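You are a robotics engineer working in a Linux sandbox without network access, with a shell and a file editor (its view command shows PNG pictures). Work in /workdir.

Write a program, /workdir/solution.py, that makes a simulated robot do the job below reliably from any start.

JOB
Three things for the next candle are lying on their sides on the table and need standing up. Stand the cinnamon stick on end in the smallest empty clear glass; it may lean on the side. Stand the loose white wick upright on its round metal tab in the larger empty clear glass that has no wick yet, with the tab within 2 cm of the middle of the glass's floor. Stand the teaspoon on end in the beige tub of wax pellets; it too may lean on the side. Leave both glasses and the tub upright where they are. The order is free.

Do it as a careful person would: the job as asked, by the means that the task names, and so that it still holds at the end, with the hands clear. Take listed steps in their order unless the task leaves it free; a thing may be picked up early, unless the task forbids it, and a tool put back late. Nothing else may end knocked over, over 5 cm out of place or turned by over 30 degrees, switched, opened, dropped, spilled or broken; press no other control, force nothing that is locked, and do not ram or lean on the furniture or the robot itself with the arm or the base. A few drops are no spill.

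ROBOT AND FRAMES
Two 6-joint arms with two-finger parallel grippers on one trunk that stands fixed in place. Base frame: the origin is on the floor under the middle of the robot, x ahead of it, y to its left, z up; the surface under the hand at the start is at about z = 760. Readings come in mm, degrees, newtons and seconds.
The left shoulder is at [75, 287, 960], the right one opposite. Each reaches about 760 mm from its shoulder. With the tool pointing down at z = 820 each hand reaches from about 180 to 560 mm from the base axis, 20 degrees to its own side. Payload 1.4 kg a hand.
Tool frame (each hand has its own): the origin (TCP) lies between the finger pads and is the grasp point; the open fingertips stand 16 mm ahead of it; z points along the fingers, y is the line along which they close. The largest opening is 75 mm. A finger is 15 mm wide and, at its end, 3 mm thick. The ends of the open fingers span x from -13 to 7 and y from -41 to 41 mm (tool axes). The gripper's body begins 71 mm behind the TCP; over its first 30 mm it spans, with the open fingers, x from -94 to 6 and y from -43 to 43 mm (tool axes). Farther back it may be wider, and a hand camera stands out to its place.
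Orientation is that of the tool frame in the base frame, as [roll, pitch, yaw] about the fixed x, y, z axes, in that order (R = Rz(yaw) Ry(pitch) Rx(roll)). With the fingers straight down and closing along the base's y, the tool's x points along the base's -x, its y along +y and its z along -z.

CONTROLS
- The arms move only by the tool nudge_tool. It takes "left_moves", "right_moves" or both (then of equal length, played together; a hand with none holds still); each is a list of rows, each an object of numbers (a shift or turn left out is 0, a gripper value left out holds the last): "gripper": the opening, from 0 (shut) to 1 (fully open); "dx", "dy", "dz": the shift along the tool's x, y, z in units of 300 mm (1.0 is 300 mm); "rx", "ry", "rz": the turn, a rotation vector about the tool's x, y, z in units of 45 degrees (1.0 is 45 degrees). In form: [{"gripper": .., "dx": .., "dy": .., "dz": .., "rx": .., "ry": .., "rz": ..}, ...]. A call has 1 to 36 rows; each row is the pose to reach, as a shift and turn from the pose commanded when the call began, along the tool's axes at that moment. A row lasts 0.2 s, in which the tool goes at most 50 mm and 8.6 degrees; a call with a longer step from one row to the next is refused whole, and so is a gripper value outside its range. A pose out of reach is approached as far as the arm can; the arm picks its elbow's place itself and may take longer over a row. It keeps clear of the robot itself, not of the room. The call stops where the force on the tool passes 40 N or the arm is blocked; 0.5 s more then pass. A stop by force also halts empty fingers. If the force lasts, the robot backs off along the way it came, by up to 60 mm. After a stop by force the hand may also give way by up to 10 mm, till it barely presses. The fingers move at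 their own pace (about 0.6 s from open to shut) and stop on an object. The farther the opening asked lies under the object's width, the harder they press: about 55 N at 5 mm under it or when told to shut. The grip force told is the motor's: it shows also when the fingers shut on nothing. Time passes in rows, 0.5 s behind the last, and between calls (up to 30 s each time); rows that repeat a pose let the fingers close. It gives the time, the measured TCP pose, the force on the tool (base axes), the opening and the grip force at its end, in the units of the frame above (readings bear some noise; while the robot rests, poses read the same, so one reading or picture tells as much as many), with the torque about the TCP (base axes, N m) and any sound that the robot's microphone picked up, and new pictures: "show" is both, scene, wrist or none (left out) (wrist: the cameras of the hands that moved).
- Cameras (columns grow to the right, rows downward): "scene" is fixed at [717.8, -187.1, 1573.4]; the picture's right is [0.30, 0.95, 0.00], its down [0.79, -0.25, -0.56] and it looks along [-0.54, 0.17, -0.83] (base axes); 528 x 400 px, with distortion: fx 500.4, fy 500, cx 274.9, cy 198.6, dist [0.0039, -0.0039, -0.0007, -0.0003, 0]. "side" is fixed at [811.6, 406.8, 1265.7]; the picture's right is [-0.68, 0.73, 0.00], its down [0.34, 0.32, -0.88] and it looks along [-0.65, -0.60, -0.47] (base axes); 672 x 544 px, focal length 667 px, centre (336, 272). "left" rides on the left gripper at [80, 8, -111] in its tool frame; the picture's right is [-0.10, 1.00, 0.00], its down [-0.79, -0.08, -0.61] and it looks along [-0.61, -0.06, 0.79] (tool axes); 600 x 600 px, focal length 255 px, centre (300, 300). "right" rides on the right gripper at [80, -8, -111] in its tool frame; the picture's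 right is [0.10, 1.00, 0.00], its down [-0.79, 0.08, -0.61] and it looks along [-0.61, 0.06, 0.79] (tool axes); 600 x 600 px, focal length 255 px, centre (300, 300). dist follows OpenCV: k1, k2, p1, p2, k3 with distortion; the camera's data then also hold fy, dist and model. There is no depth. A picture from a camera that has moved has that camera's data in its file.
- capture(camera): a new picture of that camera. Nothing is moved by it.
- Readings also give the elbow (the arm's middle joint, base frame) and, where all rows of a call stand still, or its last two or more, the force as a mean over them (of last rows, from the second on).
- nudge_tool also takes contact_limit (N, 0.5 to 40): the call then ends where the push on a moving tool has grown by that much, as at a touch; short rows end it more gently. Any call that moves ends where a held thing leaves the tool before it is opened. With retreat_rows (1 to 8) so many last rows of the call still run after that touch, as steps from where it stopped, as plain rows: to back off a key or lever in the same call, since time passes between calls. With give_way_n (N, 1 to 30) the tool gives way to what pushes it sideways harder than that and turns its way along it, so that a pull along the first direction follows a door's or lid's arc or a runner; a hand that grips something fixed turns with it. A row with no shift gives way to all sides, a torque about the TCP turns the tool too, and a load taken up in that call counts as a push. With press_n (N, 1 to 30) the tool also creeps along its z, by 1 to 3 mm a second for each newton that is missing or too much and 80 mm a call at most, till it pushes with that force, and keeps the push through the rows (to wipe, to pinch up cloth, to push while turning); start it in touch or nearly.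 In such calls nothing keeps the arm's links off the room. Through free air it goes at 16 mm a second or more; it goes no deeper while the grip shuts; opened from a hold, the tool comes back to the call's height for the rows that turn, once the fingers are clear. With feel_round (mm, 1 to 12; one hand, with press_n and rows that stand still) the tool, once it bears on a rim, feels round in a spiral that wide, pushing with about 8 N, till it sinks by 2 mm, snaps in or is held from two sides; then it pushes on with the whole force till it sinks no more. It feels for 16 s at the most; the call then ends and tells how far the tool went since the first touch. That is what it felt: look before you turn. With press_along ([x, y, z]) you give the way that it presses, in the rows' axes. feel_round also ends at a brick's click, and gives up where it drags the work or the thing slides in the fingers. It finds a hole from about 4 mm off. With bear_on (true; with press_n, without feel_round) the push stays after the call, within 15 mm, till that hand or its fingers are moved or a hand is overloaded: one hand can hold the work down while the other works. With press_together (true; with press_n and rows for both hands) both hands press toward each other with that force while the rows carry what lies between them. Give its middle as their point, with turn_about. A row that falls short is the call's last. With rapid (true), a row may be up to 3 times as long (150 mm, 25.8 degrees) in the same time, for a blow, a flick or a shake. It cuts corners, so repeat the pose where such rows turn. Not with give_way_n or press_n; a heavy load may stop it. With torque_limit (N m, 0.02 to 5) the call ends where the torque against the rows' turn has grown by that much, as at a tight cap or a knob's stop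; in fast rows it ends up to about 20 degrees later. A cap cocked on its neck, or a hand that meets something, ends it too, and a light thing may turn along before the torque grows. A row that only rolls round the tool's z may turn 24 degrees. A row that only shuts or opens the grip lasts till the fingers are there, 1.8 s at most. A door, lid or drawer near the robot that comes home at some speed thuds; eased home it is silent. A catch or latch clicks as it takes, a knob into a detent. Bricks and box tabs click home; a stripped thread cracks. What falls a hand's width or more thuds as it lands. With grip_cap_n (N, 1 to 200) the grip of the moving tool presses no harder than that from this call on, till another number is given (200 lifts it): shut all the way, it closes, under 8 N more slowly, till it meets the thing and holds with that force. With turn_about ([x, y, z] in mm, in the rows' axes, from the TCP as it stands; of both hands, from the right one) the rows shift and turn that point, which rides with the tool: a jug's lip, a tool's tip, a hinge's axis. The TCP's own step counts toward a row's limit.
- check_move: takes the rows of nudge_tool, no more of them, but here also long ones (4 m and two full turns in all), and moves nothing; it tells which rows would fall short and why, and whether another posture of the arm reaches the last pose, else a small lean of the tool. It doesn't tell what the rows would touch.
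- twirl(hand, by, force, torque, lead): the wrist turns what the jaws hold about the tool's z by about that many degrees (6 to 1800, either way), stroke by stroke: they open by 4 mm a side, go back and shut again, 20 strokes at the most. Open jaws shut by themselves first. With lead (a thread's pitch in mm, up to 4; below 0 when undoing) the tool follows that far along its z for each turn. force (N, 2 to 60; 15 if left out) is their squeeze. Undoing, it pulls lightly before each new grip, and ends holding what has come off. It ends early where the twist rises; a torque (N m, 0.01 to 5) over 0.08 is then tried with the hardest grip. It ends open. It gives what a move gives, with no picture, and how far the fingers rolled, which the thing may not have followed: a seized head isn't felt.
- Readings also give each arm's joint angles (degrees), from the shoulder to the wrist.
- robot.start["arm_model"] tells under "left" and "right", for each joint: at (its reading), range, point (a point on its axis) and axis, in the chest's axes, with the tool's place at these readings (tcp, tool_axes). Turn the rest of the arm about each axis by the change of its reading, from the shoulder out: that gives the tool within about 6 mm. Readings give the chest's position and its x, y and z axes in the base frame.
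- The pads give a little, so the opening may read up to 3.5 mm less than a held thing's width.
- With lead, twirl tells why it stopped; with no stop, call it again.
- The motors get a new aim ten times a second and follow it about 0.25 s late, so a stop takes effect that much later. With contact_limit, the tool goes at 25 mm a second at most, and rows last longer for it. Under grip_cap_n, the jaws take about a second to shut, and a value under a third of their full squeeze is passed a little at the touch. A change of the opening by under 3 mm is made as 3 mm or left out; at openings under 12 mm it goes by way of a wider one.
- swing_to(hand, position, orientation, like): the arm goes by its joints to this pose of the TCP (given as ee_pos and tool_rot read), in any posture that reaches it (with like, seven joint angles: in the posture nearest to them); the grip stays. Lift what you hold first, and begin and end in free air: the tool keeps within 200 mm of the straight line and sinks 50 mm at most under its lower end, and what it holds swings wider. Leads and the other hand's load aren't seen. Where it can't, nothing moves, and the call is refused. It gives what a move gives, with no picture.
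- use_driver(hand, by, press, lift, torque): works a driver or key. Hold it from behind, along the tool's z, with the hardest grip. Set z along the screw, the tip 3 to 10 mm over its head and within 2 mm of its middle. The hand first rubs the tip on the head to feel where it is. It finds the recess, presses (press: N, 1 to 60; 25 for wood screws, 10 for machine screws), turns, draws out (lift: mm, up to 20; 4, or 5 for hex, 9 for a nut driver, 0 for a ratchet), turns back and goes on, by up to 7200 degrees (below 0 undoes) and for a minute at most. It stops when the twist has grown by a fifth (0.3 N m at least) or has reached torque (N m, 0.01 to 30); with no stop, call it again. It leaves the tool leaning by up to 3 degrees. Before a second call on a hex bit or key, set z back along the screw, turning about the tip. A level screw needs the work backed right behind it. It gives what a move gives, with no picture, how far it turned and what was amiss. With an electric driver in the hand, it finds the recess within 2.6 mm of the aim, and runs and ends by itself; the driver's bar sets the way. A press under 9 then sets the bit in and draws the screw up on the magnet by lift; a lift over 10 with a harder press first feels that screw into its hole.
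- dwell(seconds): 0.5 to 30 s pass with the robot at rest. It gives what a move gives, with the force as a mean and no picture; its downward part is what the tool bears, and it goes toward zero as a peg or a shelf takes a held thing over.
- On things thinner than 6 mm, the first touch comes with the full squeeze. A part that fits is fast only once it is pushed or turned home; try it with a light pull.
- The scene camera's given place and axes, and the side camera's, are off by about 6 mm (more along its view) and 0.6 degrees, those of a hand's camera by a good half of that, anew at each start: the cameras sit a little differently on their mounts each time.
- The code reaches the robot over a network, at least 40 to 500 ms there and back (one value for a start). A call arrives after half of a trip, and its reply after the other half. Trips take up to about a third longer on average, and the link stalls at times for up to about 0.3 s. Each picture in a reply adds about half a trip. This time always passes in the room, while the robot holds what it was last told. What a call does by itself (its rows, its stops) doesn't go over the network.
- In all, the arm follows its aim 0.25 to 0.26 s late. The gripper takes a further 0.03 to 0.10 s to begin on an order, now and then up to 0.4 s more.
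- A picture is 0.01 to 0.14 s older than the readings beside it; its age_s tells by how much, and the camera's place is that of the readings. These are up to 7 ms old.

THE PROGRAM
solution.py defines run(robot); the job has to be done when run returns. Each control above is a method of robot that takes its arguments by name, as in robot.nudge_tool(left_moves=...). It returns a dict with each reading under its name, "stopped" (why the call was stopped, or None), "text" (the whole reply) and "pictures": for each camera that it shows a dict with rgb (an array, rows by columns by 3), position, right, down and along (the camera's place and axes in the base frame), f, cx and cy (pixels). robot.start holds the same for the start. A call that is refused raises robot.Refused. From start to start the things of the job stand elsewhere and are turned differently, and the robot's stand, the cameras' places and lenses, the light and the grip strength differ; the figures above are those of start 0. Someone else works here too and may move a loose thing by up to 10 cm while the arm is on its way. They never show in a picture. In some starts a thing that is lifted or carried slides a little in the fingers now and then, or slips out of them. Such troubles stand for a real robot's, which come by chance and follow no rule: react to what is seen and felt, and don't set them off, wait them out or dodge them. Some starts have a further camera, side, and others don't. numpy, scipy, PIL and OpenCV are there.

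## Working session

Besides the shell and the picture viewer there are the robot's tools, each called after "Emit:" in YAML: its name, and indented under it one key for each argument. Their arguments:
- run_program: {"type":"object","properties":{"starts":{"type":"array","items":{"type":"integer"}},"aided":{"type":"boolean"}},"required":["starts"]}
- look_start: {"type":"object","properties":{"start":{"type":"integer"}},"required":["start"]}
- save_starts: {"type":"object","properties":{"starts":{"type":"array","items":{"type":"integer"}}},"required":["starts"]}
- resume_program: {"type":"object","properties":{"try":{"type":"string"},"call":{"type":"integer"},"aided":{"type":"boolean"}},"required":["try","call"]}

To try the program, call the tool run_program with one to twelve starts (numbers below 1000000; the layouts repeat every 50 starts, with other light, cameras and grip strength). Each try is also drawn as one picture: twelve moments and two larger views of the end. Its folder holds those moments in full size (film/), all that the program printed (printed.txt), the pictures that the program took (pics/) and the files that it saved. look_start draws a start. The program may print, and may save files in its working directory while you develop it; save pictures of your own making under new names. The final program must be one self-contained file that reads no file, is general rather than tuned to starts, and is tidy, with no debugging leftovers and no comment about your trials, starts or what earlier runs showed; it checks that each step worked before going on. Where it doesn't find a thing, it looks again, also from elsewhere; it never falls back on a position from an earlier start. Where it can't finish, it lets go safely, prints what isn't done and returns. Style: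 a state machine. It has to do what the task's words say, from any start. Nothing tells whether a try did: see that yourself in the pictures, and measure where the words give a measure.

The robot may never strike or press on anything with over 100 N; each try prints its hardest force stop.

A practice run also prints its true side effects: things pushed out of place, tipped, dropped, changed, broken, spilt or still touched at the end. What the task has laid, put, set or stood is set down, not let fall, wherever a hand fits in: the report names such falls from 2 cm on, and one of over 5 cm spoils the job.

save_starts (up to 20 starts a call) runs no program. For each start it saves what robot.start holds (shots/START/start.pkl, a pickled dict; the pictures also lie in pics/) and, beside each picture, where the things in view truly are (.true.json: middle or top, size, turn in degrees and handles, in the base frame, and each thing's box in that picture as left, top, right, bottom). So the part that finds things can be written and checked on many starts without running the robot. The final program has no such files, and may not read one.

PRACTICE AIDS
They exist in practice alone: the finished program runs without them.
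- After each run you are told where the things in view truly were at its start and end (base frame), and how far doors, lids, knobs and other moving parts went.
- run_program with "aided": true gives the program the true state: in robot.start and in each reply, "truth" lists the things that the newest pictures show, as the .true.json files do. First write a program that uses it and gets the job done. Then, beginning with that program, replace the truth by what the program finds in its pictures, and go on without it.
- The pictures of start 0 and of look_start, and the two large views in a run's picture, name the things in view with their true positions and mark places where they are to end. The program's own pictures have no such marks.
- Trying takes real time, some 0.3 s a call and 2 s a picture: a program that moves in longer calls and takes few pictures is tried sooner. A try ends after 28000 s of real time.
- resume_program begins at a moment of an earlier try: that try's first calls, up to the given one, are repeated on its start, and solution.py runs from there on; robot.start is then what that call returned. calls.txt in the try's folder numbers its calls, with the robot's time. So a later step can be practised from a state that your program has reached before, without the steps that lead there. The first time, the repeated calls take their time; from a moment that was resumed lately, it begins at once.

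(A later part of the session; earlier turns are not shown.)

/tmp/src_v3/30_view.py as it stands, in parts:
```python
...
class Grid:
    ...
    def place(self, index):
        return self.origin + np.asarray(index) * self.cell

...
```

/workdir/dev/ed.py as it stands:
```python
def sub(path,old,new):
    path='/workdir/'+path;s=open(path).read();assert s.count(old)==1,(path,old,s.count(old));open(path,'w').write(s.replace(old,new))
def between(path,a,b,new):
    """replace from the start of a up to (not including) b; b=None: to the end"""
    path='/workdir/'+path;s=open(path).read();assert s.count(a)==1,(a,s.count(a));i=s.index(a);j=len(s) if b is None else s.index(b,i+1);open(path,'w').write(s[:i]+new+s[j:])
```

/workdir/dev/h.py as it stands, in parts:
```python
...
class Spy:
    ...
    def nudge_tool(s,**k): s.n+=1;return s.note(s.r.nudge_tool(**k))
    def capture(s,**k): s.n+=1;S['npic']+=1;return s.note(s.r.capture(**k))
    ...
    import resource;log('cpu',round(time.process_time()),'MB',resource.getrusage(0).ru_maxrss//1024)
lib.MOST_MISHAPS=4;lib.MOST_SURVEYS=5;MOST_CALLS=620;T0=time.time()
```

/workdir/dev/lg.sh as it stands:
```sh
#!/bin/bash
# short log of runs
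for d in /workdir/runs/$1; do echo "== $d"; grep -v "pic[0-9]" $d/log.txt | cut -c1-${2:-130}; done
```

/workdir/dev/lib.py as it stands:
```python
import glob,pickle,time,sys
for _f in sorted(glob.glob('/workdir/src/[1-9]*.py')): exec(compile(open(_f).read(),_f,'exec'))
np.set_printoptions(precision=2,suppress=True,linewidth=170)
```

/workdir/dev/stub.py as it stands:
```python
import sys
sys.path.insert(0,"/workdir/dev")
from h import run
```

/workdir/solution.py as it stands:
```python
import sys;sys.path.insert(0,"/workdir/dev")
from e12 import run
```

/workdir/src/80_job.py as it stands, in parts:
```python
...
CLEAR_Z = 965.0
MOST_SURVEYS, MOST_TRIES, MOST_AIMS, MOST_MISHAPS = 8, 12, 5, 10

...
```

```bash
cd /workdir && cat > dev/doc.txt <<'EOF'
"""Stands a cinnamon stick, a tabbed wick and a teaspoon on end in their glasses and tub.

The hands' cameras first survey the table. Marks in its grain calibrate both arms and locate every later
picture; the things are found by fitting small models to the pictures. Each long thing is then pinched near
its top, turned upright and lowered into its vessel while the other hand's camera watches. Where no grip
allows that in one go, the thing is first laid at a handier place. Job, at the end, is the state machine.
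"""
EOF
cat > dev/build.py <<'EOF'
import glob,re
parts=[open('/workdir/dev/doc.txt').read().strip()]+[open(f).read().strip() for f in sorted(glob.glob('/workdir/src/[1-9]*.py'))]
text=parts[0]+'\n\n'+'\n\n\n'.join(parts[1:])+'\n'
compile(text,'solution.py','exec');open('/workdir/solution.py','w').write(text);print(text.count('\n'),'lines, longest',max(map(len,text.split('\n'))))
EOF
cd dev && python - <<'EOF'
from ed import *
sub('src/80_job.py','MOST_SURVEYS, MOST_TRIES, MOST_AIMS, MOST_MISHAPS = 8, 12, 5, 10','MOST_SURVEYS, MOST_TRIES, MOST_AIMS, MOST_MISHAPS = 14, 16, 5, 14')
sub('dev/h.py','lib.MOST_MISHAPS=4;lib.MOST_SURVEYS=5;MOST_CALLS=620','lib.MOST_MISHAPS=6;lib.MOST_SURVEYS=7;MOST_CALLS=800')
EOF
cd .. && cp dev/stub.py solution.py; cat dev/inject.txt; free -m
```

```text
{}
               total        used        free      shared  buff/cache   available
Mem:            3984         327        3686          13         190        3657
Swap:              0           0           0
```

Emit:
run_program:
  starts: [42,43,44,45,46,47,48,49]
  aided: true

```text
start 42: the program ran to its end; ended at 470 s after 266 calls; force stops 0; side effects: none; picture: runs/022_start42/film.png
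truly, at the start (base frame, mm): cinnamon stick middle [330.0, -10.0, 765.0], turned -90.0 degrees; votive glass top [512.0, -45.0, 767.0], turned 81.0 degrees; tabbed wick middle [360.0, -90.0, 765.0], turned -90.0 degrees; middle of the spare jar's floor top [459.0, -151.0, 767.0], turned 121.0 degrees; teaspoon middle [301.0, 143.0, 767.0], turned -72.0 degrees; spare jar middle [459.0, -151.0, 801.0], turned 121.0 degrees; wax pellet tub middle [480.0, 110.0, 804.0], turned -90.0 degrees; votive glass middle [512.0, -45.0, 791.0], turned 81.0 degrees; rose petal middle [529.0, 204.0, 763.0], turned 8.0 degrees; rosewood chopstick middle [602.0, 116.0, 843.0], turned 77.0 degrees; rose petal middle [544.0, 218.0, 763.0], turned 6.0 degrees; rose petal middle [562.0, 199.0, 763.0], turned 11.0 degrees; rose petal middle [565.0, 191.0, 763.0], turned -119.0 degrees; rose petal middle [571.0, 205.0, 763.0], turned -80.0 degrees; rose petal middle [587.0, 198.0, 763.0], turned -57.0 degrees; amber candle jar middle [609.0, 93.0, 817.0], turned -90.0 degrees
truly, at the end (base frame, mm): cinnamon stick middle [515.0, -41.0, 809.0], turned 31.0 degrees; votive glass top [512.0, -45.0, 767.0], turned 81.0 degrees; tabbed wick middle [462.0, -152.0, 827.0], turned 52.0 degrees; middle of the spare jar's floor top [457.0, -152.0, 767.0], turned 122.0 degrees; teaspoon middle [490.0, 106.0, 840.0], turned 126.0 degrees; wax tub top [485.0, 109.0, 764.0], turned -88.0 degrees; spare jar middle [457.0, -152.0, 801.0], turned 122.0 degrees; wax pellet tub middle [485.0, 109.0, 804.0], turned -88.0 degrees; rose petal middle [529.0, 204.0, 763.0], turned 8.0 degrees; rose petal middle [544.0, 218.0, 763.0], turned 6.0 degrees; rose petal middle [562.0, 199.0, 763.0], turned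 11.0 degrees; rose petal middle [565.0, 191.0, 763.0], turned -119.0 degrees; rose petal middle [571.0, 205.0, 763.0], turned -80.0 degrees; rosewood chopstick middle [602.0, 116.0, 843.0], turned 77.0 degrees; rose petal middle [587.0, 198.0, 763.0], turned -57.0 degrees; rose petal middle [624.0, 291.0, 763.0], turned -102.0 degrees
Done: standing the cinnamon stick in the small glass.
Done: standing the wick in the larger glass.
Done: standing the teaspoon in the tub.

start 43: the program ran to its end; ended at 776 s after 423 calls; force stops 0; side effects: none; picture: runs/022_start43/film.png
truly, at the start (base frame, mm): cinnamon stick middle [332.0, 93.0, 765.0], turned 7.0 degrees; votive glass top [498.0, -43.0, 767.0], turned 22.0 degrees; tabbed wick middle [360.0, -40.0, 765.0], turned -90.0 degrees; middle of the spare jar's floor top [540.0, -179.0, 767.0], turned -71.0 degrees; teaspoon middle [397.0, 279.0, 767.0], turned 160.0 degrees; wax pellet tub middle [480.0, 160.0, 804.0], turned -90.0 degrees; rose petal middle [529.0, 254.0, 763.0], turned 8.0 degrees; rosewood chopstick middle [602.0, 166.0, 843.0], turned 77.0 degrees; votive glass middle [498.0, -43.0, 791.0], turned 22.0 degrees; rose petal middle [544.0, 268.0, 763.0], turned 6.0 degrees; rose petal middle [562.0, 249.0, 763.0], turned 11.0 degrees; rose petal middle [571.0, 255.0, 763.0], turned -80.0 degrees; rose petal middle [587.0, 248.0, 763.0], turned -57.0 degrees; amber candle jar middle [609.0, 143.0, 817.0], turned -90.0 degrees; spare jar middle [540.0, -179.0, 801.0], turned -71.0 degrees; rose petal middle [621.0, 207.0, 762.0], turned 7.0 degrees
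truly, at the end (base frame, mm): cinnamon stick middle [502.0, -48.0, 809.0], turned 131.0 degrees; votive glass top [499.0, -43.0, 767.0], turned 24.0 degrees; tabbed wick middle [543.0, -181.0, 827.0], turned -47.0 degrees; middle of the spare jar's floor top [540.0, -179.0, 767.0], turned -71.0 degrees; teaspoon middle [475.0, 169.0, 841.0], turned 94.0 degrees; wax tub top [471.0, 170.0, 764.0], turned -95.0 degrees; wax pellet tub middle [471.0, 170.0, 804.0], turned -95.0 degrees; spare jar middle [540.0, -179.0, 801.0], turned -71.0 degrees; rose petal middle [529.0, 254.0, 763.0], turned 8.0 degrees; rose petal middle [544.0, 268.0, 763.0], turned 6.0 degrees; rosewood chopstick middle [602.0, 166.0, 843.0], turned 77.0 degrees; rose petal middle [557.0, 264.0, 762.0], turned -170.0 degrees; rose petal middle [562.0, 249.0, 763.0], turned 11.0 degrees; rose petal middle [565.0, 263.0, 762.0], turned -54.0 degrees; rose petal middle [565.0, 241.0, 763.0], turned -119.0 degrees; rose petal middle [571.0, 255.0, 763.0], turned -80.0 degrees
truly, parts that move: right table drawer slides from 0 (shut) to 320 (open) mm: 0 at the start, 0 to 0 on the way, 0 at the end
Done: standing the cinnamon stick in the small glass.
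Done: standing the wick in the larger glass.
Done: standing the teaspoon in the tub.

start 44: the program ran to its end; ended at 485 s after 278 calls; force stops 0; side effects: none; picture: runs/022_start44/film.png
truly, at the start (base frame, mm): cinnamon stick middle [380.0, 40.0, 765.0], turned -90.0 degrees; votive glass top [535.0, -27.0, 767.0], turned 120.0 degrees; tabbed wick middle [410.0, -40.0, 765.0], turned -90.0 degrees; middle of the spare jar's floor top [467.0, -228.0, 767.0], turned -138.0 degrees; teaspoon middle [308.0, 36.0, 767.0], turned 122.0 degrees; spare jar middle [467.0, -228.0, 801.0], turned -138.0 degrees; votive glass middle [535.0, -27.0, 791.0], turned 120.0 degrees; wax pellet tub middle [530.0, 160.0, 804.0], turned -90.0 degrees; rosewood chopstick middle [652.0, 166.0, 843.0], turned 77.0 degrees; rose petal middle [579.0, 254.0, 763.0], turned 8.0 degrees; right table drawer middle [492.0, 100.0, 648.0], slid to 0.0 (shut 0.0, open 320.0)
truly, at the end (base frame, mm): cinnamon stick middle [539.0, -31.0, 809.0], turned 130.0 degrees; votive glass top [535.0, -27.0, 767.0], turned 121.0 degrees; tabbed wick middle [474.0, -228.0, 827.0], turned 164.0 degrees; middle of the spare jar's floor top [467.0, -228.0, 767.0], turned -138.0 degrees; teaspoon middle [520.0, 122.0, 841.0], turned -127.0 degrees; wax tub top [512.0, 127.0, 764.0], turned -95.0 degrees; spare jar middle [467.0, -228.0, 801.0], turned -138.0 degrees; wax pellet tub middle [512.0, 127.0, 804.0], turned -95.0 degrees; rose petal middle [579.0, 254.0, 763.0], turned 8.0 degrees; rose petal middle [594.0, 267.0, 763.0], turned 6.0 degrees; rose petal middle [612.0, 249.0, 763.0], turned 11.0 degrees; rosewood chopstick middle [652.0, 166.0, 843.0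], turned 77.0 degrees; rose petal middle [621.0, 254.0, 763.0], turned -80.0 degrees; rose petal middle [637.0, 248.0, 763.0], turned -57.0 degrees; votive glass middle [535.0, -27.0, 791.0], turned 121.0 degrees; amber candle jar middle [659.0, 143.0, 817.0], turned -90.0 degrees
truly, parts that move: right table drawer slides from 0 (shut) to 320 (open) mm: 0 at the start, 0 to 0 on the way, 0 at the end
Done: standing the cinnamon stick in the small glass.
Done: standing the wick in the larger glass.
Done: standing the teaspoon in the tub.

start 45: the program ran to its end; ended at 670 s after 349 calls; force stops 0; side effects: none; picture: runs/022_start45/film.png
truly, at the start (base frame, mm): cinnamon stick middle [286.0, -28.0, 765.0], turned -68.0 degrees; votive glass top [470.0, -17.0, 767.0], turned -76.0 degrees; tabbed wick middle [360.0, -40.0, 765.0], turned -90.0 degrees; middle of the spare jar's floor top [477.0, -239.0, 767.0], turned -123.0 degrees; teaspoon middle [354.0, 271.0, 767.0], turned -16.0 degrees; wax pellet tub middle [480.0, 160.0, 804.0], turned -90.0 degrees; votive glass middle [470.0, -17.0, 791.0], turned -76.0 degrees; spare jar middle [477.0, -239.0, 801.0], turned -123.0 degrees; rosewood chopstick middle [602.0, 166.0, 843.0], turned 77.0 degrees; rose petal middle [529.0, 254.0, 763.0], turned 8.0 degrees; amber candle jar middle [609.0, 143.0, 817.0], turned -90.0 degrees
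truly, at the end (base frame, mm): cinnamon stick middle [471.0, -18.0, 809.0], turned 50.0 degrees; votive glass top [470.0, -17.0, 767.0], turned -76.0 degrees; tabbed wick middle [481.0, -241.0, 827.0], turned 10.0 degrees; middle of the spare jar's floor top [477.0, -239.0, 767.0], turned -123.0 degrees; teaspoon middle [485.0, 159.0, 841.0], turned 120.0 degrees; wax tub top [479.0, 160.0, 764.0], turned -90.0 degrees; spare jar middle [477.0, -239.0, 801.0], turned -123.0 degrees; wax pellet tub middle [479.0, 160.0, 804.0], turned -90.0 degrees; rose petal middle [529.0, 254.0, 763.0], turned 8.0 degrees; rose petal middle [544.0, 268.0, 763.0], turned 6.0 degrees; rosewood chopstick middle [602.0, 166.0, 843.0], turned 77.0 degrees; rose petal middle [557.0, 264.0, 762.0], turned -170.0 degrees; rose petal middle [562.0, 249.0, 763.0], turned 11.0 degrees; rose petal middle [565.0, 263.0, 762.0], turned -54.0 degrees; rose petal middle [571.0, 255.0, 763.0], turned -80.0 degrees; votive glass middle [470.0, -17.0, 791.0], turned -76.0 degrees
Trouble: the left arm stopped in row 9 (left hand): the held thing left the tool; the commanded pose is now the measured one
Done: standing the cinnamon stick in the small glass.
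Done: standing the wick in the larger glass.
Done: standing the teaspoon in the tub.

start 46: the program ran to its end; ended at 1343 s after 680 calls; force stops 1, the hardest at 40 N; side effects: none; picture: runs/022_start46/film.png
truly, at the start (base frame, mm): cinnamon stick middle [270.0, 50.0, 765.0], turned 7.0 degrees; votive glass top [449.0, -50.0, 767.0], turned -121.0 degrees; tabbed wick middle [310.0, -40.0, 765.0], turned -90.0 degrees; middle of the spare jar's floor top [491.0, -235.0, 767.0], turned -147.0 degrees; teaspoon middle [324.0, 279.0, 767.0], turned 96.0 degrees; wax pellet tub middle [430.0, 160.0, 804.0], turned -90.0 degrees; rosewood chopstick middle [552.0, 166.0, 843.0], turned 78.0 degrees; votive glass middle [449.0, -50.0, 791.0], turned -121.0 degrees; rose petal middle [479.0, 254.0, 763.0], turned 8.0 degrees; amber candle jar middle [559.0, 143.0, 817.0], turned -90.0 degrees; spare jar middle [491.0, -235.0, 801.0], turned -147.0 degrees; rose bud middle [601.0, 225.0, 765.0], turned -79.0 degrees; rose bud middle [610.0, 212.0, 765.0], turned -78.0 degrees; rose bud middle [606.0, 236.0, 766.0], turned 105.0 degrees; rose bud middle [626.0, 215.0, 767.0], turned -115.0 degrees; rose bud middle [621.0, 229.0, 767.0], turned 12.0 degrees
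truly, at the end (base frame, mm): cinnamon stick middle [460.0, -61.0, 809.0], turned -48.0 degrees; votive glass top [449.0, -50.0, 767.0], turned -121.0 degrees; tabbed wick middle [402.0, -6.0, 765.0], turned -59.0 degrees; middle of the spare jar's floor top [491.0, -235.0, 767.0], turned -147.0 degrees; teaspoon middle [435.0, 153.0, 837.0], turned 90.0 degrees; spare jar middle [491.0, -235.0, 801.0], turned -147.0 degrees; wax pellet tub middle [430.0, 160.0, 804.0], turned -90.0 degrees; rosewood chopstick middle [552.0, 166.0, 843.0], turned 78.0 degrees; rose petal middle [574.0, 341.0, 763.0], turned -102.0 degrees; amber candle jar middle [559.0, 143.0, 817.0], turned -90.0 degrees; votive glass middle [449.0, -50.0, 791.0], turned -121.0 degrees; star anise middle [594.0, 360.0, 765.0], turned -102.0 degrees; star anise middle [604.0, 343.0, 768.0], turned -59.0 degrees; rose bud middle [606.0, 236.0, 766.0], turned 105.0 degrees; rose bud middle [601.0, 225.0, 765.0], turned -79.0 degrees; star anise middle [607.0, 368.0, 765.0], turned -106.0 degrees
Trouble: the larger glass cannot be watched
Trouble: the left arm stopped in row 3 (left hand): the force on the tool passed its limit at 40 N (the readings are from after the stop); the commanded pose is now the measured one
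Trouble: the larger glass cannot be watched
Trouble: the larger glass cannot be watched
Trouble: the larger glass cannot be watched
Trouble: the larger glass cannot be watched
Done: standing the cinnamon stick in the small glass.
NOT DONE: standing the wick in the larger glass.
Done: standing the teaspoon in the tub.

start 47: the program ran to its end; ended at 512 s after 302 calls; force stops 0; side effects: none; picture: runs/022_start47/film.png
truly, at the start (base frame, mm): cinnamon stick middle [330.0, 90.0, 765.0], turned -90.0 degrees; votive glass top [520.0, 30.0, 767.0], turned -75.0 degrees; tabbed wick middle [360.0, 10.0, 765.0], turned -90.0 degrees; middle of the spare jar's floor top [508.0, -179.0, 767.0], turned -168.0 degrees; teaspoon middle [297.0, 286.0, 767.0], turned -46.0 degrees; wax pellet tub middle [472.0, 181.0, 804.0], turned -7.0 degrees; votive glass middle [520.0, 30.0, 791.0], turned -75.0 degrees; rosewood chopstick middle [602.0, 216.0, 843.0], turned 77.0 degrees; spare jar middle [508.0, -179.0, 801.0], turned -168.0 degrees; rose petal middle [529.0, 304.0, 763.0], turned 8.0 degrees; rose petal middle [544.0, 318.0, 763.0], turned 6.0 degrees; amber candle jar middle [609.0, 193.0, 817.0], turned -90.0 degrees; rose petal middle [565.0, 291.0, 763.0], turned -119.0 degrees; rose petal middle [562.0, 299.0, 763.0], turned 11.0 degrees; rose petal middle [571.0, 305.0, 763.0], turned -80.0 degrees; rose petal middle [587.0, 298.0, 763.0], turned -57.0 degrees
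truly, at the end (base frame, mm): cinnamon stick middle [520.0, 29.0, 809.0], turned 150.0 degrees; votive glass top [520.0, 30.0, 767.0], turned -75.0 degrees; tabbed wick middle [511.0, -179.0, 827.0], turned -50.0 degrees; middle of the spare jar's floor top [508.0, -179.0, 767.0], turned -168.0 degrees; teaspoon middle [477.0, 183.0, 840.0], turned 149.0 degrees; wax pellet tub middle [469.0, 183.0, 804.0], turned -8.0 degrees; spare jar middle [508.0, -179.0, 801.0], turned -168.0 degrees; rosewood chopstick middle [602.0, 216.0, 843.0], turned 77.0 degrees; rose petal middle [529.0, 304.0, 763.0], turned 8.0 degrees; rose petal middle [544.0, 318.0, 763.0], turned 6.0 degrees; rose petal middle [562.0, 299.0, 763.0], turned 11.0 degrees; rose petal middle [565.0, 291.0, 763.0], turned -119.0 degrees; rose petal middle [571.0, 305.0, 763.0], turned -80.0 degrees; rose petal middle [587.0, 298.0, 763.0], turned -57.0 degrees; amber candle jar middle [609.0, 193.0, 817.0], turned -90.0 degrees; rose bud middle [651.0, 274.0, 765.0], turned -79.0 degrees
Done: standing the cinnamon stick in the small glass.
Done: standing the wick in the larger glass.
Done: standing the teaspoon in the tub.

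start 48: the program ran to its end; ended at 698 s after 340 calls; force stops 0; side effects: none; picture: runs/022_start48/film.png
truly, at the start (base frame, mm): cinnamon stick middle [323.0, -66.0, 765.0], turned -82.0 degrees; votive glass top [497.0, -95.0, 767.0], turned 13.0 degrees; tabbed wick middle [360.0, -90.0, 765.0], turned -90.0 degrees; middle of the spare jar's floor top [614.0, -86.0, 767.0], turned 65.0 degrees; teaspoon middle [293.0, 203.0, 767.0], turned 105.0 degrees; wax pellet tub middle [473.0, 90.0, 804.0], turned -93.0 degrees; votive glass middle [497.0, -95.0, 791.0], turned 13.0 degrees; rose petal middle [529.0, 204.0, 763.0], turned 8.0 degrees; rosewood chopstick middle [602.0, 116.0, 843.0], turned 77.0 degrees; rose petal middle [587.0, 198.0, 763.0], turned -57.0 degrees; amber candle jar middle [609.0, 93.0, 817.0], turned -90.0 degrees; right table drawer middle [442.0, 50.0, 648.0], slid to 0.0 (shut 0.0, open 320.0); spare jar middle [614.0, -86.0, 801.0], turned 65.0 degrees; rose bud middle [651.0, 174.0, 765.0], turned -79.0 degrees; rose petal middle [624.0, 291.0, 763.0], turned -102.0 degrees; rose bud middle [656.0, 185.0, 766.0], turned 105.0 degrees
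truly, at the end (base frame, mm): cinnamon stick middle [501.0, -96.0, 809.0], turned -90.0 degrees; votive glass top [497.0, -95.0, 767.0], turned 13.0 degrees; tabbed wick middle [618.0, -87.0, 827.0], turned 71.0 degrees; middle of the spare jar's floor top [614.0, -86.0, 767.0], turned 65.0 degrees; teaspoon middle [368.0, 139.0, 767.0], turned 106.0 degrees; wax tub top [473.0, 90.0, 764.0], turned -93.0 degrees; rose petal middle [529.0, 204.0, 763.0], turned 8.0 degrees; rose petal middle [544.0, 218.0, 763.0], turned 6.0 degrees; wax pellet tub middle [473.0, 90.0, 804.0], turned -93.0 degrees; votive glass middle [497.0, -95.0, 791.0], turned 13.0 degrees; rose petal middle [562.0, 199.0, 763.0], turned 11.0 degrees; rose petal middle [571.0, 205.0, 763.0], turned -80.0 degrees; rosewood chopstick middle [602.0, 116.0, 843.0], turned 77.0 degrees; rose petal middle [587.0, 198.0, 763.0], turned -57.0 degrees; rose petal middle [624.0, 291.0, 763.0], turned -102.0 degrees; star anise middle [644.0, 309.0, 765.0], turned -102.0 degrees
truly, parts that move: right table drawer slides from 0 (shut) to 320 (open) mm: 0 at the start, 0 to 0 on the way, 0 at the end
Trouble: the teaspoon did not come along
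Trouble: the teaspoon is not where it was
Trouble: the teaspoon is not where it was
Done: standing the cinnamon stick in the small glass.
Done: standing the wick in the larger glass.
Done: standing the teaspoon in the tub.

start 49: the program ran to its end; ended at 553 s after 267 calls; force stops 0; side effects: none; picture: runs/022_start49/film.png
truly, at the start (base frame, mm): cinnamon stick middle [314.0, 80.0, 765.0], turned 75.0 degrees; votive glass top [476.0, 48.0, 767.0], turned 34.0 degrees; tabbed wick middle [360.0, 10.0, 765.0], turned -90.0 degrees; middle of the spare jar's floor top [613.0, -77.0, 767.0], turned 20.0 degrees; teaspoon middle [321.0, 222.0, 767.0], turned -60.0 degrees; wax pellet tub middle [480.0, 210.0, 804.0], turned -90.0 degrees; votive glass middle [476.0, 48.0, 791.0], turned 34.0 degrees; rosewood chopstick middle [602.0, 216.0, 843.0], turned 77.0 degrees; rose petal middle [529.0, 304.0, 763.0], turned 8.0 degrees; amber candle jar middle [609.0, 193.0, 817.0], turned -90.0 degrees; rose petal middle [562.0, 299.0, 763.0], turned 11.0 degrees; spare jar middle [613.0, -77.0, 801.0], turned 20.0 degrees; right table drawer middle [442.0, 150.0, 648.0], slid to 0.0 (shut 0.0, open 320.0); rose petal middle [587.0, 298.0, 763.0], turned -57.0 degrees
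truly, at the end (base frame, mm): cinnamon stick middle [479.0, 47.0, 809.0], turned 159.0 degrees; votive glass top [476.0, 48.0, 767.0], turned 34.0 degrees; tabbed wick middle [617.0, -78.0, 827.0], turned -36.0 degrees; middle of the spare jar's floor top [613.0, -77.0, 767.0], turned 20.0 degrees; teaspoon middle [489.0, 207.0, 843.0], turned 171.0 degrees; wax pellet tub middle [479.0, 210.0, 804.0], turned -90.0 degrees; rosewood chopstick middle [602.0, 216.0, 843.0], turned 77.0 degrees; rose petal middle [529.0, 304.0, 763.0], turned 8.0 degrees; rose petal middle [544.0, 318.0, 763.0], turned 6.0 degrees; rose petal middle [562.0, 299.0, 763.0], turned 11.0 degrees; rose petal middle [587.0, 298.0, 763.0], turned -57.0 degrees; amber candle jar middle [609.0, 193.0, 817.0], turned -90.0 degrees; votive glass middle [476.0, 48.0, 791.0], turned 34.0 degrees; rose petal middle [624.0, 391.0, 763.0], turned -102.0 degrees; rose bud middle [651.0, 274.0, 765.0], turned -79.0 degrees; rose bud middle [656.0, 285.0, 766.0], turned 105.0 degrees
truly, parts that move: right table drawer slides from 0 (shut) to 320 (open) mm: 0 at the start, 0 to 0 on the way, 0 at the end
Done: standing the cinnamon stick in the small glass.
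Done: standing the wick in the larger glass.
Done: standing the teaspoon in the tub.
```

```bash
cd /workdir; dev/lg.sh 022_start48 | tail -75
```

```text
   hand 0.81 step [-1.1 -3.5 0.3] err[-1.4 0.5 1.3] tilt 0.1 yaw 134 | true 1 71.0 [871.0, 991.0]
258s c129 r7m lower 
   larger g 0.58 [616.7 -85.3 760.0] err[1.0 -1.8]
   hand 0.68 step [1.1 -0.2 -1.9] err[-1.4 0.1 -0.4] tilt 1.9 yaw 77 | true 1 70.0 [780.0, 900.0]
   touch -0.3 [14.7 14.8 15.6 13.4 11.3 7.2 3.5 3.2 1.3 0.1 0.0 0.1 -0.3 -0.1] miss [0.4 1.1]
290s c152 r8m release 
298s c155 r8m inspect 
   inside 0.80 n2 err[1.7 0.6 0.8] tilt 0.6 yaw 41 | true 0 71.0 [767.0, 887.0]
   wick 0.80 [621.4 -83.9 827.8] err[1.7 0.6 0.8] tilt 0.6 yaw 41 | true 0 71.0 [767.0, 887.0]
302s c158 r8m choose 
302s c158 r8m approach teaspoon left lean 20 bearing 290.0
   teaspoon 0.87 [293.5 204.7 767.0] err[0.0 0.6 0.0] tilt 90.0 yaw 106 | true 0 105.0 [760.0, 774.0]
   teaspoon 0.91 [293.4 204.8 767.0] err[0.0 0.7 0.0] tilt 90.0 yaw 106 | true 0 105.0 [760.0, 774.0]
318s c165 r9m level 
   !!MOVED teaspoon [293.0, 203.0, 767.0] -> [368.0, 139.0, 767.0] 105.0 106.0 between 320.9 322.5
   touch 0.0 [21.4 20.8 20.0 16.2 14.9 12.7 11.0 7.9 5.0 3.1 0.3 0.3 0.2 0.0 0.2] miss [0.2 0.4]
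349s c187 r9m grasp 
   touch 0.1 [8.1 6.2 2.8 0.7 0.4 0.3 0.1 0.2] miss [-0.5 0.6]
   in hand [-89.2 56.5 81.8] hold [25.1 0.0 20.6] w 0.0 t 371.1 z 767.0 tilt 13
   hand -0.09 step [-1.4 3.9 -2.5] err[-76.0 65.5 103.3] tilt 87.5 yaw 106 | true 13 106.0 [757.0, 778.0]
   MISHAP the teaspoon did not come along
372s c204 r10m recover 
372s c204 r10m put_back 
372s c204 r10m lay 
   touch -0.1 [9.7 7.0 3.5 1.9 0.1 0.0 -0.1] miss [0.3 -0.0]
   teaspoon 0.21 REJ [214.5 161.1 767.0] err[-154.2 20.7 0.0] tilt 90.0 yaw 98 | true 13 106.0 [757.0, 778.0]
391s c215 r11m survey 
   small gl 0.38 [499.9 -94.6 760.0] err[1.2 -1.6]
   larger g 0.43 [617.0 -84.7 760.0] err[1.4 -1.2]
   tub 0.39 [474.2 90.4 760.0] err[0.3 -1.4]
   inside 0.39 n16 err[89.2 -56.1 48.6] tilt 43.5 yaw 13 | true 13 106.0 [757.0, 778.0]
   teaspoon 0.39 REJ [457.9 84.3 815.6] err[89.2 -56.1 48.6] tilt 43.5 yaw 13 | true 13 106.0 [757.0, 778.0]
   teaspoon 0.80 [368.5 140.1 767.0] err[-0.2 -0.3 0.0] tilt 90.0 yaw 108 | true 13 106.0 [757.0, 778.0]
   inside 0.75 n16 err[1.9 -0.7 -0.1] tilt 0.2 yaw 46 | true 0 71.0 [767.0, 887.0]
   inside 0.30 n16 err[-156.5 173.2 -19.3] tilt 49.4 yaw -38 | true 0 71.0 [767.0, 887.0]
   wick 0.75 [621.6 -85.2 826.9] err[1.9 -0.7 -0.1] tilt 0.2 yaw 46 | true 0 71.0 [767.0, 887.0]
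   mem before clutter peak 310 now 292
   mem after clutter peak 327 now 327
473s c252 r13m choose 
473s c252 r13m approach teaspoon left lean -30 bearing 0.0 lay [355.0 145.0]
   teaspoon 0.57 [367.0 143.4 767.0] err[-1.7 2.9 0.0] tilt 90.0 yaw 107 | true 13 106.0 [757.0, 778.0]
   teaspoon 0.39 REJ [366.8 143.4 767.0] err[-1.9 3.0 0.0] tilt 90.0 yaw 107 | true 13 106.0 [757.0, 778.0]
   MISHAP the teaspoon is not where it was
507s c258 r14m recover 
511s c259 r14m survey 
   small gl 0.38 [499.8 -94.7 760.0] err[1.1 -1.7]
   larger g 0.43 [617.3 -84.8 760.0] err[1.7 -1.3]
   tub 0.39 [474.1 90.7 760.0] err[0.1 -1.2]
   inside 0.38 n16 err[79.2 -59.7 57.5] tilt 44.0 yaw 51 | true 13 106.0 [757.0, 778.0]
   teaspoon 0.38 REJ [447.9 80.7 824.5] err[79.2 -59.7 57.5] tilt 44.0 yaw 51 | true 13 106.0 [757.0, 778.0]
   teaspoon 0.80 [368.4 140.3 767.0] err[-0.3 -0.1 0.0] tilt 90.0 yaw 108 | true 13 106.0 [757.0, 778.0]
   inside 0.75 n16 err[1.9 -0.6 -0.3] tilt 0.4 yaw 123 | true 0 71.0 [767.0, 887.0]
   inside 0.32 n16 err[-175.8 175.3 3.6] tilt 20.7 yaw 22 | true 0 71.0 [767.0, 887.0]
   wick 0.75 [621.6 -85.1 826.7] err[1.9 -0.6 -0.3] tilt 0.4 yaw 123 | true 0 71.0 [767.0, 887.0]
   mem before clutter peak 362 now 362
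   mem after clutter peak 362 now 362
590s c296 r16m choose 
590s c296 r16m approach teaspoon left lean -30 bearing 0.0 lay [355.0 145.0]
   teaspoon 0.60 [367.0 143.7 767.0] err[-1.7 3.3 0.0] tilt 90.0 yaw 107 | true 13 106.0 [757.0, 778.0]
   teaspoon 0.40 REJ [366.7 143.1 767.0] err[-2.0 2.7 0.0] tilt 90.0 yaw 107 | true 13 106.0 [757.0, 778.0]
   MISHAP the teaspoon is not where it was
616s c302 r16m recover 
620s c303 r16m survey 
   small gl 0.38 [499.8 -94.8 760.0] err[1.1 -1.8]
   larger g 0.43 [616.9 -84.8 760.0] err[1.3 -1.3]
   tub 0.40 [474.1 90.6 760.0] err[0.2 -1.3]
   inside 0.45 n16 err[79.7 -86.2 72.9] tilt 44.6 yaw 91 | true 13 106.0 [757.0, 778.0]
   teaspoon 0.45 [448.4 54.2 839.9] err[79.7 -86.2 72.9] tilt 44.6 yaw 91 | true 13 106.0 [757.0, 778.0]
   inside 0.77 n16 err[1.9 -0.5 -0.2] tilt 0.1 yaw 83 | true 0 71.0 [767.0, 887.0]
   wick 0.77 [621.5 -85.0 826.8] err[1.9 -0.5 -0.2] tilt 0.1 yaw 83 | true 0 71.0 [767.0, 887.0]
   mem before clutter peak 362 now 362
   mem after clutter peak 362 now 362
698s c340 r18m choose 
698s c340 r18m finish 
cpu 113 MB 362
```

```bash
cd /workdir && dev/lg.sh 022_start44 | tail -32; dev/lg.sh 022_start43 | tail -22; dev/lg.sh 022_start42 | tail -22
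```

```text
   larger g 0.50 [469.9 -234.0 760.0] err[1.8 -1.4]
   hand 0.56 step [5.6 2.4 -1.0] err[-0.7 -2.1 3.5] tilt 0.9 yaw -78 | true 1 164.0 [772.0, 892.0]
   touch 2.9 [10.7 11.7 12.7 11.1 9.2 6.7 3.7 3.5 3.5 2.9 3.4] miss [1.2 -1.4]
331s c181 r10m release 
340s c184 r10m inspect 
   inside 0.56 n2 err[-2.1 -2.2 2.0] tilt 0.4 yaw -151 | true 0 164.0 [767.0, 887.0]
   wick 0.56 [473.0 -234.8 829.0] err[-2.1 -2.2 2.0] tilt 0.4 yaw -151 | true 0 164.0 [767.0, 887.0]
344s c187 r10m choose 
344s c187 r10m approach teaspoon right lean 20 bearing 60.0
   teaspoon 0.79 [308.6 30.6 767.0] err[-0.2 -0.6 0.0] tilt 90.0 yaw 122 | true 0 122.0 [760.0, 774.0]
   teaspoon 0.88 [308.7 31.9 767.0] err[-0.1 0.6 0.0] tilt 90.0 yaw 121 | true 0 122.0 [760.0, 774.0]
359s c194 r10m level 
   touch 5.7 [22.3 20.4 17.9 15.7 13.4 11.1 8.5 6.2 6.1 5.8 5.7 5.7] miss [0.1 1.1]
382s c210 r11m grasp 
   touch -0.0 [7.4 7.3 3.9 0.8 0.3 0.2 -0.0 0.1] miss [1.0 1.1]
   in hand [24.0 0.1 20.6] hold [25.1 0.0 20.6] w 7.2 t 402.6 z 862.0 tilt 2
404s c226 r11m carry 
414s c230 r12m align 
   tub 0.25 [532.1 152.5 760.0] err[1.4 -3.0]
   hand 0.69 step [-0.3 0.8 1.4] err[-2.5 2.2 0.1] tilt 1.3 yaw -108 | true 91 38.0 [877.0, 1017.0]
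425s c239 r12m lower 
   tub 0.23 [532.1 152.4 760.0] err[1.5 -3.1]
   hand 0.75 step [-0.4 1.2 -2.0] err[-0.0 1.7 0.4] tilt 2.1 yaw 59 | true 92 60.0 [836.0, 976.0]
   touch -2.3 [26.2 23.7 22.6 20.5 19.1 17.2 15.2 14.7 13.5 13.3 12.9 11.2 8.6 7.4 6.5 5.6 4.6 3.4 1.4 1.1 -0.0 -1.4 -2.3] miss [1
469s c272 r15m release 
   !!MOVED wax pellet tub [530.0, 160.0, 804.0] -> [512.0, 127.0, 804.0] -90.0 -95.0 between 471.8 474.3
478s c275 r17m inspect 
   inside 0.77 n1 err[10.6 39.7 -6.1] tilt 4.0 yaw 22 | true 84 -127.0 [771.0, 911.0]
   teaspoon 0.77 [531.3 157.1 834.9] err[10.6 39.7 -6.1] tilt 4.0 yaw 22 | true 84 -127.0 [771.0, 911.0]
478s c276 r17m choose 
478s c276 r17m finish 
cpu 49 MB 324
   teaspoon 0.88 [398.6 246.6 767.0] err[-0.3 2.0 0.0] tilt 90.0 yaw -105 | true 3 -104.0 [759.0, 775.0]
652s c346 r18m level 
   touch 5.0 [21.3 18.5 16.6 14.3 11.9 10.2 7.9 5.6 5.3 5.1 5.0 5.1] miss [1.5 -0.1]
675s c362 r18m grasp 
   touch -0.5 [7.8 5.8 2.5 1.2 0.1 -0.1 -0.3 -0.5 -0.2] miss [0.8 0.2]
   in hand [26.0 -0.4 21.8] hold [25.1 -0.0 20.6] w 7.3 t 698.3 z 861.0 tilt 3
699s c379 r19m carry 
711s c383 r19m align 
   tub 0.37 [480.5 158.9 760.0] err[1.1 -1.2]
   hand 0.58 step [0.3 -0.8 0.0] err[-0.2 -0.1 2.2] tilt 0.4 yaw -38 | true 91 -104.0 [873.0, 1014.0]
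720s c390 r19m lower 
   tub 0.39 [479.8 159.9 760.0] err[0.3 -0.2]
   hand 0.63 step [-0.5 1.4 -0.5] err[0.5 -1.4 2.2] tilt 0.3 yaw -57 | true 91 -126.0 [835.0, 975.0]
   touch -0.1 [22.5 20.4 18.4 17.7 16.6 15.8 13.7 11.3 9.3 6.7 4.8 4.6 2.4 0.6 0.4 0.1 -0.1 0.2] miss [1.8 -1.0]
758s c417 r23m release 
   !!MOVED wax pellet tub [480.0, 160.0, 804.0] -> [471.0, 170.0, 804.0] -90.0 -95.0 between 760.4 762.9
767s c420 r24m inspect 
   inside 0.80 n1 err[13.2 1.7 -5.9] tilt 1.5 yaw 165 | true 84 94.0 [770.0, 911.0]
   teaspoon 0.80 [487.6 170.7 835.1] err[13.2 1.7 -5.9] tilt 1.5 yaw 165 | true 84 94.0 [770.0, 911.0]
767s c421 r24m choose 
767s c421 r24m finish 
cpu 99 MB 390
352s c190 r11m level 
   touch 5.1 [20.9 20.5 19.4 17.4 13.0 11.1 9.3 7.3 6.9 6.5 6.2 5.8 5.5 5.2 5.1 5.5] miss [3.7 -3.5]
   !!MOVED teaspoon [304.0, 138.0, 767.0] -> [301.0, 141.0, 767.0] -73.0 -72.0 between 381.5 383.0
384s c214 r11m grasp 
   touch 0.5 [7.5 4.2 2.1 1.0 0.7 0.6 0.5 0.6] miss [-0.7 -0.8]
   in hand [24.7 -0.1 28.1] hold [23.3 0.0 25.4] w 7.0 t 402.4 z 864.0 tilt 4
403s c227 r12m carry 
414s c230 r12m align 
   tub 0.54 [480.8 108.2 760.0] err[0.3 -1.2]
   hand 0.68 step [-0.9 1.6 -0.4] err[-0.4 -0.2 1.9] tilt 0.4 yaw 17 | true 91 -9.0 [873.0, 1014.0]
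424s c238 r13m lower 
   tub 0.54 [480.8 108.0 760.0] err[0.3 -1.4]
   hand 0.77 step [-0.2 0.3 0.1] err[0.3 0.0 2.5] tilt 0.2 yaw 146 | true 91 -23.0 [834.0, 974.0]
   touch -0.2 [13.2 12.6 11.3 10.5 9.4 8.7 8.1 5.4 4.5 4.0 2.5 1.4 0.4 0.1 -0.1 -0.2 0.3] miss [2.8 -1.8]
455s c260 r16m release 
   !!MOVED wax pellet tub [480.0, 110.0, 804.0] -> [485.0, 109.0, 804.0] -90.0 -88.0 between 457.2 459.6
463s c263 r17m inspect 
   inside 0.85 n1 err[-9.9 -13.7 -3.4] tilt 8.0 yaw 101 | true 88 125.0 [770.0, 910.0]
   teaspoon 0.85 [480.6 91.7 836.6] err[-9.9 -13.7 -3.4] tilt 8.0 yaw 101 | true 88 125.0 [770.0, 910.0]
463s c264 r17m choose 
463s c264 r17m finish 
cpu 48 MB 362
```

```bash
cd /workdir && tail -12 runs/022_start44/calls.txt | cut -c1-420; ls runs/022_start44 runs/022_start44/film; ls runs/022_start44/pics | tail -8; cat dev/rv.py
```

```text
267 462.9 s nudge_tool
268 464.2 s nudge_tool
269 465.5 s nudge_tool
270 466.8 s nudge_tool
271 468.1 s nudge_tool
272 469.4 s nudge_tool
273 471.8 s nudge_tool
274 474.3 s nudge_tool
275 478.2 s nudge_tool
276 478.4 s capture
277 481.4 s nudge_tool
278 485.1 s nudge_tool
runs/022_start44:
calls.txt
dev.pkl
film
film.png
log.txt
pics
printed.txt
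solution.py

runs/022_start44/film:
00_0s.png
01_28s.png
02_52s.png
03_104s.png
04_122s.png
05_159s.png
06_189s.png
07_238s.png
08_280s.png
09_350s.png
10_411s.png
11_485s.png
265_left.json
265_left.png
269_left.json
269_left.png
280_left.json
280_left.png
313_left.json
313_left.png
"""replay recorded views of a harness run"""
import sys;sys.path.insert(0,'/workdir/dev')
from lib import *
import lib,__main__
NAMES={'wick':'tabbed wick','cinnamon stick':'cinnamon stick','teaspoon':'teaspoon','tub':'wax pellet tub','small glass':'votive glass','larger glass':'spare jar'}
MAKE={'wick':make_wick,'cinnamon stick':make_stick,'teaspoon':make_spoon}
class Run:
    def __init__(s,name):
        s.dir=glob.glob(f'/workdir/runs/{name}')[0];d=pickle.load(open(s.dir+'/dev.pkl','rb'));s.recs={r['k']:r for r in d['views']};s.GI=d['GI'];s.arms={a.name:a for a in d['arms']}
        s.files=[f for f in sorted(glob.glob(s.dir+'/pics/*.png'),key=lambda f:int(f.split('/')[-1].split('_')[0])) if not f.split('/')[-1].startswith('000')];s.cache={}
    def view(s,k):
        if k not in s.cache:
            r=s.recs[k];v=View.__new__(View);v.rgb=np.ascontiguousarray(cv2.imread(s.files[k-1])[...,::-1]);assert r['arm'] in s.files[k-1]
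            v.focal,v.middle,v.arm,v.joints,v.width,v.pose,v.cues=r['focal'],r['middle'],s.arms[r['arm']],r['joints'],r['width'],r['pose'],{};s.cache[k]=v
        return s.cache[k]
    def truth(s,k,name):
        t=s.recs[k]['truth'].get(NAMES[name]);return t and transform(s.GI,t['centre'])
def crop(v,centre,half=70,zoom=4,marks=()):
    c=v.project(np.array(centre,float));M=np.array([[zoom,0,zoom*(half-c[0])],[0,zoom,zoom*(half-c[1])]])
    im=cv2.warpAffine(v.rgb[...,::-1],M,(2*half*zoom,2*half*zoom),flags=cv2.INTER_CUBIC)
    for pts,col in marks:
        for p in v.project(np.atleast_2d(pts)): cv2.circle(im,tuple((M@[*p,1]).round().astype(int).tolist()),1,col,-1)
    return im
def mont(ims,cols,path='/tmp/m.png'):
    ims=list(ims)
    while len(ims)%cols: ims.append(ims[0]*0)
    cv2.imwrite(path,np.vstack([np.hstack(ims[i:i+cols]) for i in range(0,len(ims),cols)]))
def pairs(R):
    """(k, k_before) of the watcher's pictures"""
    out=[];before=None
    for k,r in R.recs.items():
        if r['state']=='carry': before=k
        elif r['state'] in('align','lower','release','inspect') and r['arm']!=r['carrier'] and before and np.abs(r['joints']-R.recs[before]['joints']).max()<2: out.append((k,before))
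    return out
def surveys(R):
    out=[];last=None
    for k,r in R.recs.items():
        if r['state']=='survey':
            if last!='survey' or (r['arm']=='left' and R.recs[k-1]['arm']=='right'): out.append([])
            out[-1].append(k)
        last=r['state']
    return out
def truth_of(R,ks,name):
    for k in ks:
        t=R.recs[k]['truth'].get(NAMES[name])
        if t: return transform(R.GI,t['centre']),t
    return None,None
```

View /workdir/runs/022_start44/film.png

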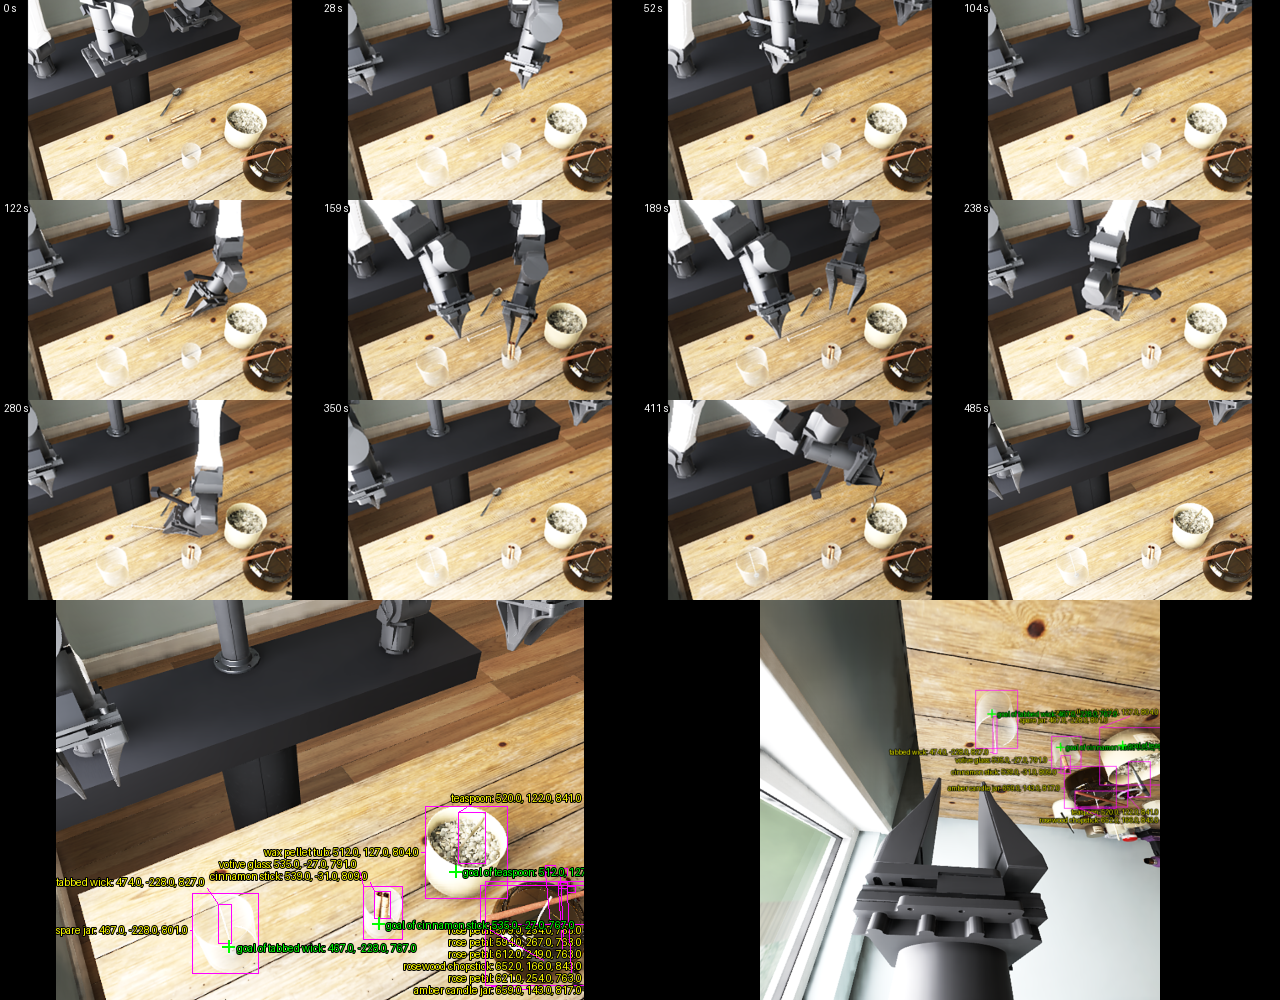

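```bash
cd /workdir && cat > dev/e13.py <<'EOF'
import numpy as np,cv2
def show(tag,r,h='right'):
    t={x['name']:x for x in (r['truth']['things'] if isinstance(r['truth'],dict) else r['truth'])}
    print(tag,r[h+'_ee_pos'],'w',r[h+'_width'],'F',r[h+'_wrist_force'],'tub',t.get('wax pellet tub',{}).get('centre'),'spoon',t.get('teaspoon',{}).get('centre'),t.get('teaspoon',{}).get('tilt'))
def run(robot):
    r=robot.capture(camera='left');show('held',r);robot.capture(camera='right')
    r=robot.nudge_tool(right_moves=[{'gripper':33/75}]*8,grip_cap_n=25);show('open',r);robot.capture(camera='left');robot.capture(camera='right')
    for i in range(4):
        r=robot.nudge_tool(right_moves=[{'dz':-6/300},{'dz':-12/300},{'dz':-12/300}]);show('back',r);robot.capture(camera='left');robot.capture(camera='right')
EOF
sed 's/from h import/from e13 import/' dev/stub.py > solution.py
```

```text
(no output)
```

Emit:
resume_program:
  try: "022_start44"
  call: 272
  aided: true

```text
start 44: the program crashed; ended at 470 s after 1 calls; force stops 0; side effects: spoon is still touched; picture: runs/023_start44/film.png
truly, at the start (base frame, mm): cinnamon stick middle [380.0, 40.0, 765.0], turned -90.0 degrees; votive glass top [535.0, -27.0, 767.0], turned 120.0 degrees; tabbed wick middle [410.0, -40.0, 765.0], turned -90.0 degrees; middle of the spare jar's floor top [467.0, -228.0, 767.0], turned -138.0 degrees; teaspoon middle [308.0, 36.0, 767.0], turned 122.0 degrees; spare jar middle [467.0, -228.0, 801.0], turned -138.0 degrees; votive glass middle [535.0, -27.0, 791.0], turned 120.0 degrees; wax pellet tub middle [530.0, 160.0, 804.0], turned -90.0 degrees; rosewood chopstick middle [652.0, 166.0, 843.0], turned 77.0 degrees; rose petal middle [579.0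, 254.0, 763.0], turned 8.0 degrees; right table drawer middle [492.0, 100.0, 648.0], slid to 0.0 (shut 0.0, open 320.0)
truly, at the end (base frame, mm): cinnamon stick middle [539.0, -31.0, 809.0], turned 130.0 degrees; votive glass top [535.0, -27.0, 767.0], turned 121.0 degrees; tabbed wick middle [474.0, -228.0, 827.0], turned 164.0 degrees; middle of the spare jar's floor top [467.0, -228.0, 767.0], turned -138.0 degrees; teaspoon middle [534.0, 153.0, 834.0], turned -106.0 degrees; wax tub top [530.0, 160.0, 764.0], turned -90.0 degrees; wax pellet tub middle [530.0, 160.0, 804.0], turned -90.0 degrees; rosewood chopstick middle [652.0, 166.0, 843.0], turned 77.0 degrees; amber candle jar middle [659.0, 143.0, 817.0], turned -90.0 degrees; rose petal middle [579.0, 254.0, 763.0], turned 8.0 degrees; rose petal middle [612.0, 249.0, 763.0], turned 11.0 degrees; rose petal middle [594.0, 267.0, 763.0], turned 6.0 degrees; rose petal middle [621.0, 254.0, 763.0], turned -80.0 degrees; rose petal middle [637.0, 248.0, 763.0], turned -57.0 degrees; votive glass middle [535.0, -27.0, 791.0], turned 121.0 degrees; rose bud middle [701.0, 224.0, 765.0], turned -79.0 degrees
truly, parts that move: right table drawer slides from 0 (shut) to 320 (open) mm: 0 at the start, 0 to 0 on the way, 0 at the end
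Traceback (most recent call last):
  File "/workdir/dev/e13.py", line 6, in run
    r=robot.capture(camera='left');show('held',r);robot.capture(camera='right')
                                   ~~~~^^^^^^^^^^
  File "/workdir/dev/e13.py", line 4, in show
    print(tag,r[h+'_ee_pos'],'w',r[h+'_width'],'F',r[h+'_wrist_force'],'tub',t.get('wax pellet tub',{}).get('centre'),'spoon',t.get('teaspoon',{}).get('centre'),t.get('teaspoon',{}).get('tilt'))
              ~^^^^^^^^^^^^^
KeyError: 'right_ee_pos'
```

```bash
cd /workdir && sed -i "s/r=robot.capture(camera='left');show('held',r)/robot.capture(camera='left');show('held',robot.start)/" dev/e13.py && cat dev/e13.py solution.py
```

```text
import numpy as np,cv2
def show(tag,r,h='right'):
    t={x['name']:x for x in (r['truth']['things'] if isinstance(r['truth'],dict) else r['truth'])}
    print(tag,r[h+'_ee_pos'],'w',r[h+'_width'],'F',r[h+'_wrist_force'],'tub',t.get('wax pellet tub',{}).get('centre'),'spoon',t.get('teaspoon',{}).get('centre'),t.get('teaspoon',{}).get('tilt'))
def run(robot):
    robot.capture(camera='left');show('held',robot.start);robot.capture(camera='right')
    r=robot.nudge_tool(right_moves=[{'gripper':33/75}]*8,grip_cap_n=25);show('open',r);robot.capture(camera='left');robot.capture(camera='right')
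    for i in range(4):
        r=robot.nudge_tool(right_moves=[{'dz':-6/300},{'dz':-12/300},{'dz':-12/300}]);show('back',r);robot.capture(camera='left');robot.capture(camera='right')
import sys
sys.path.insert(0,"/workdir/dev")
from e13 import run
```

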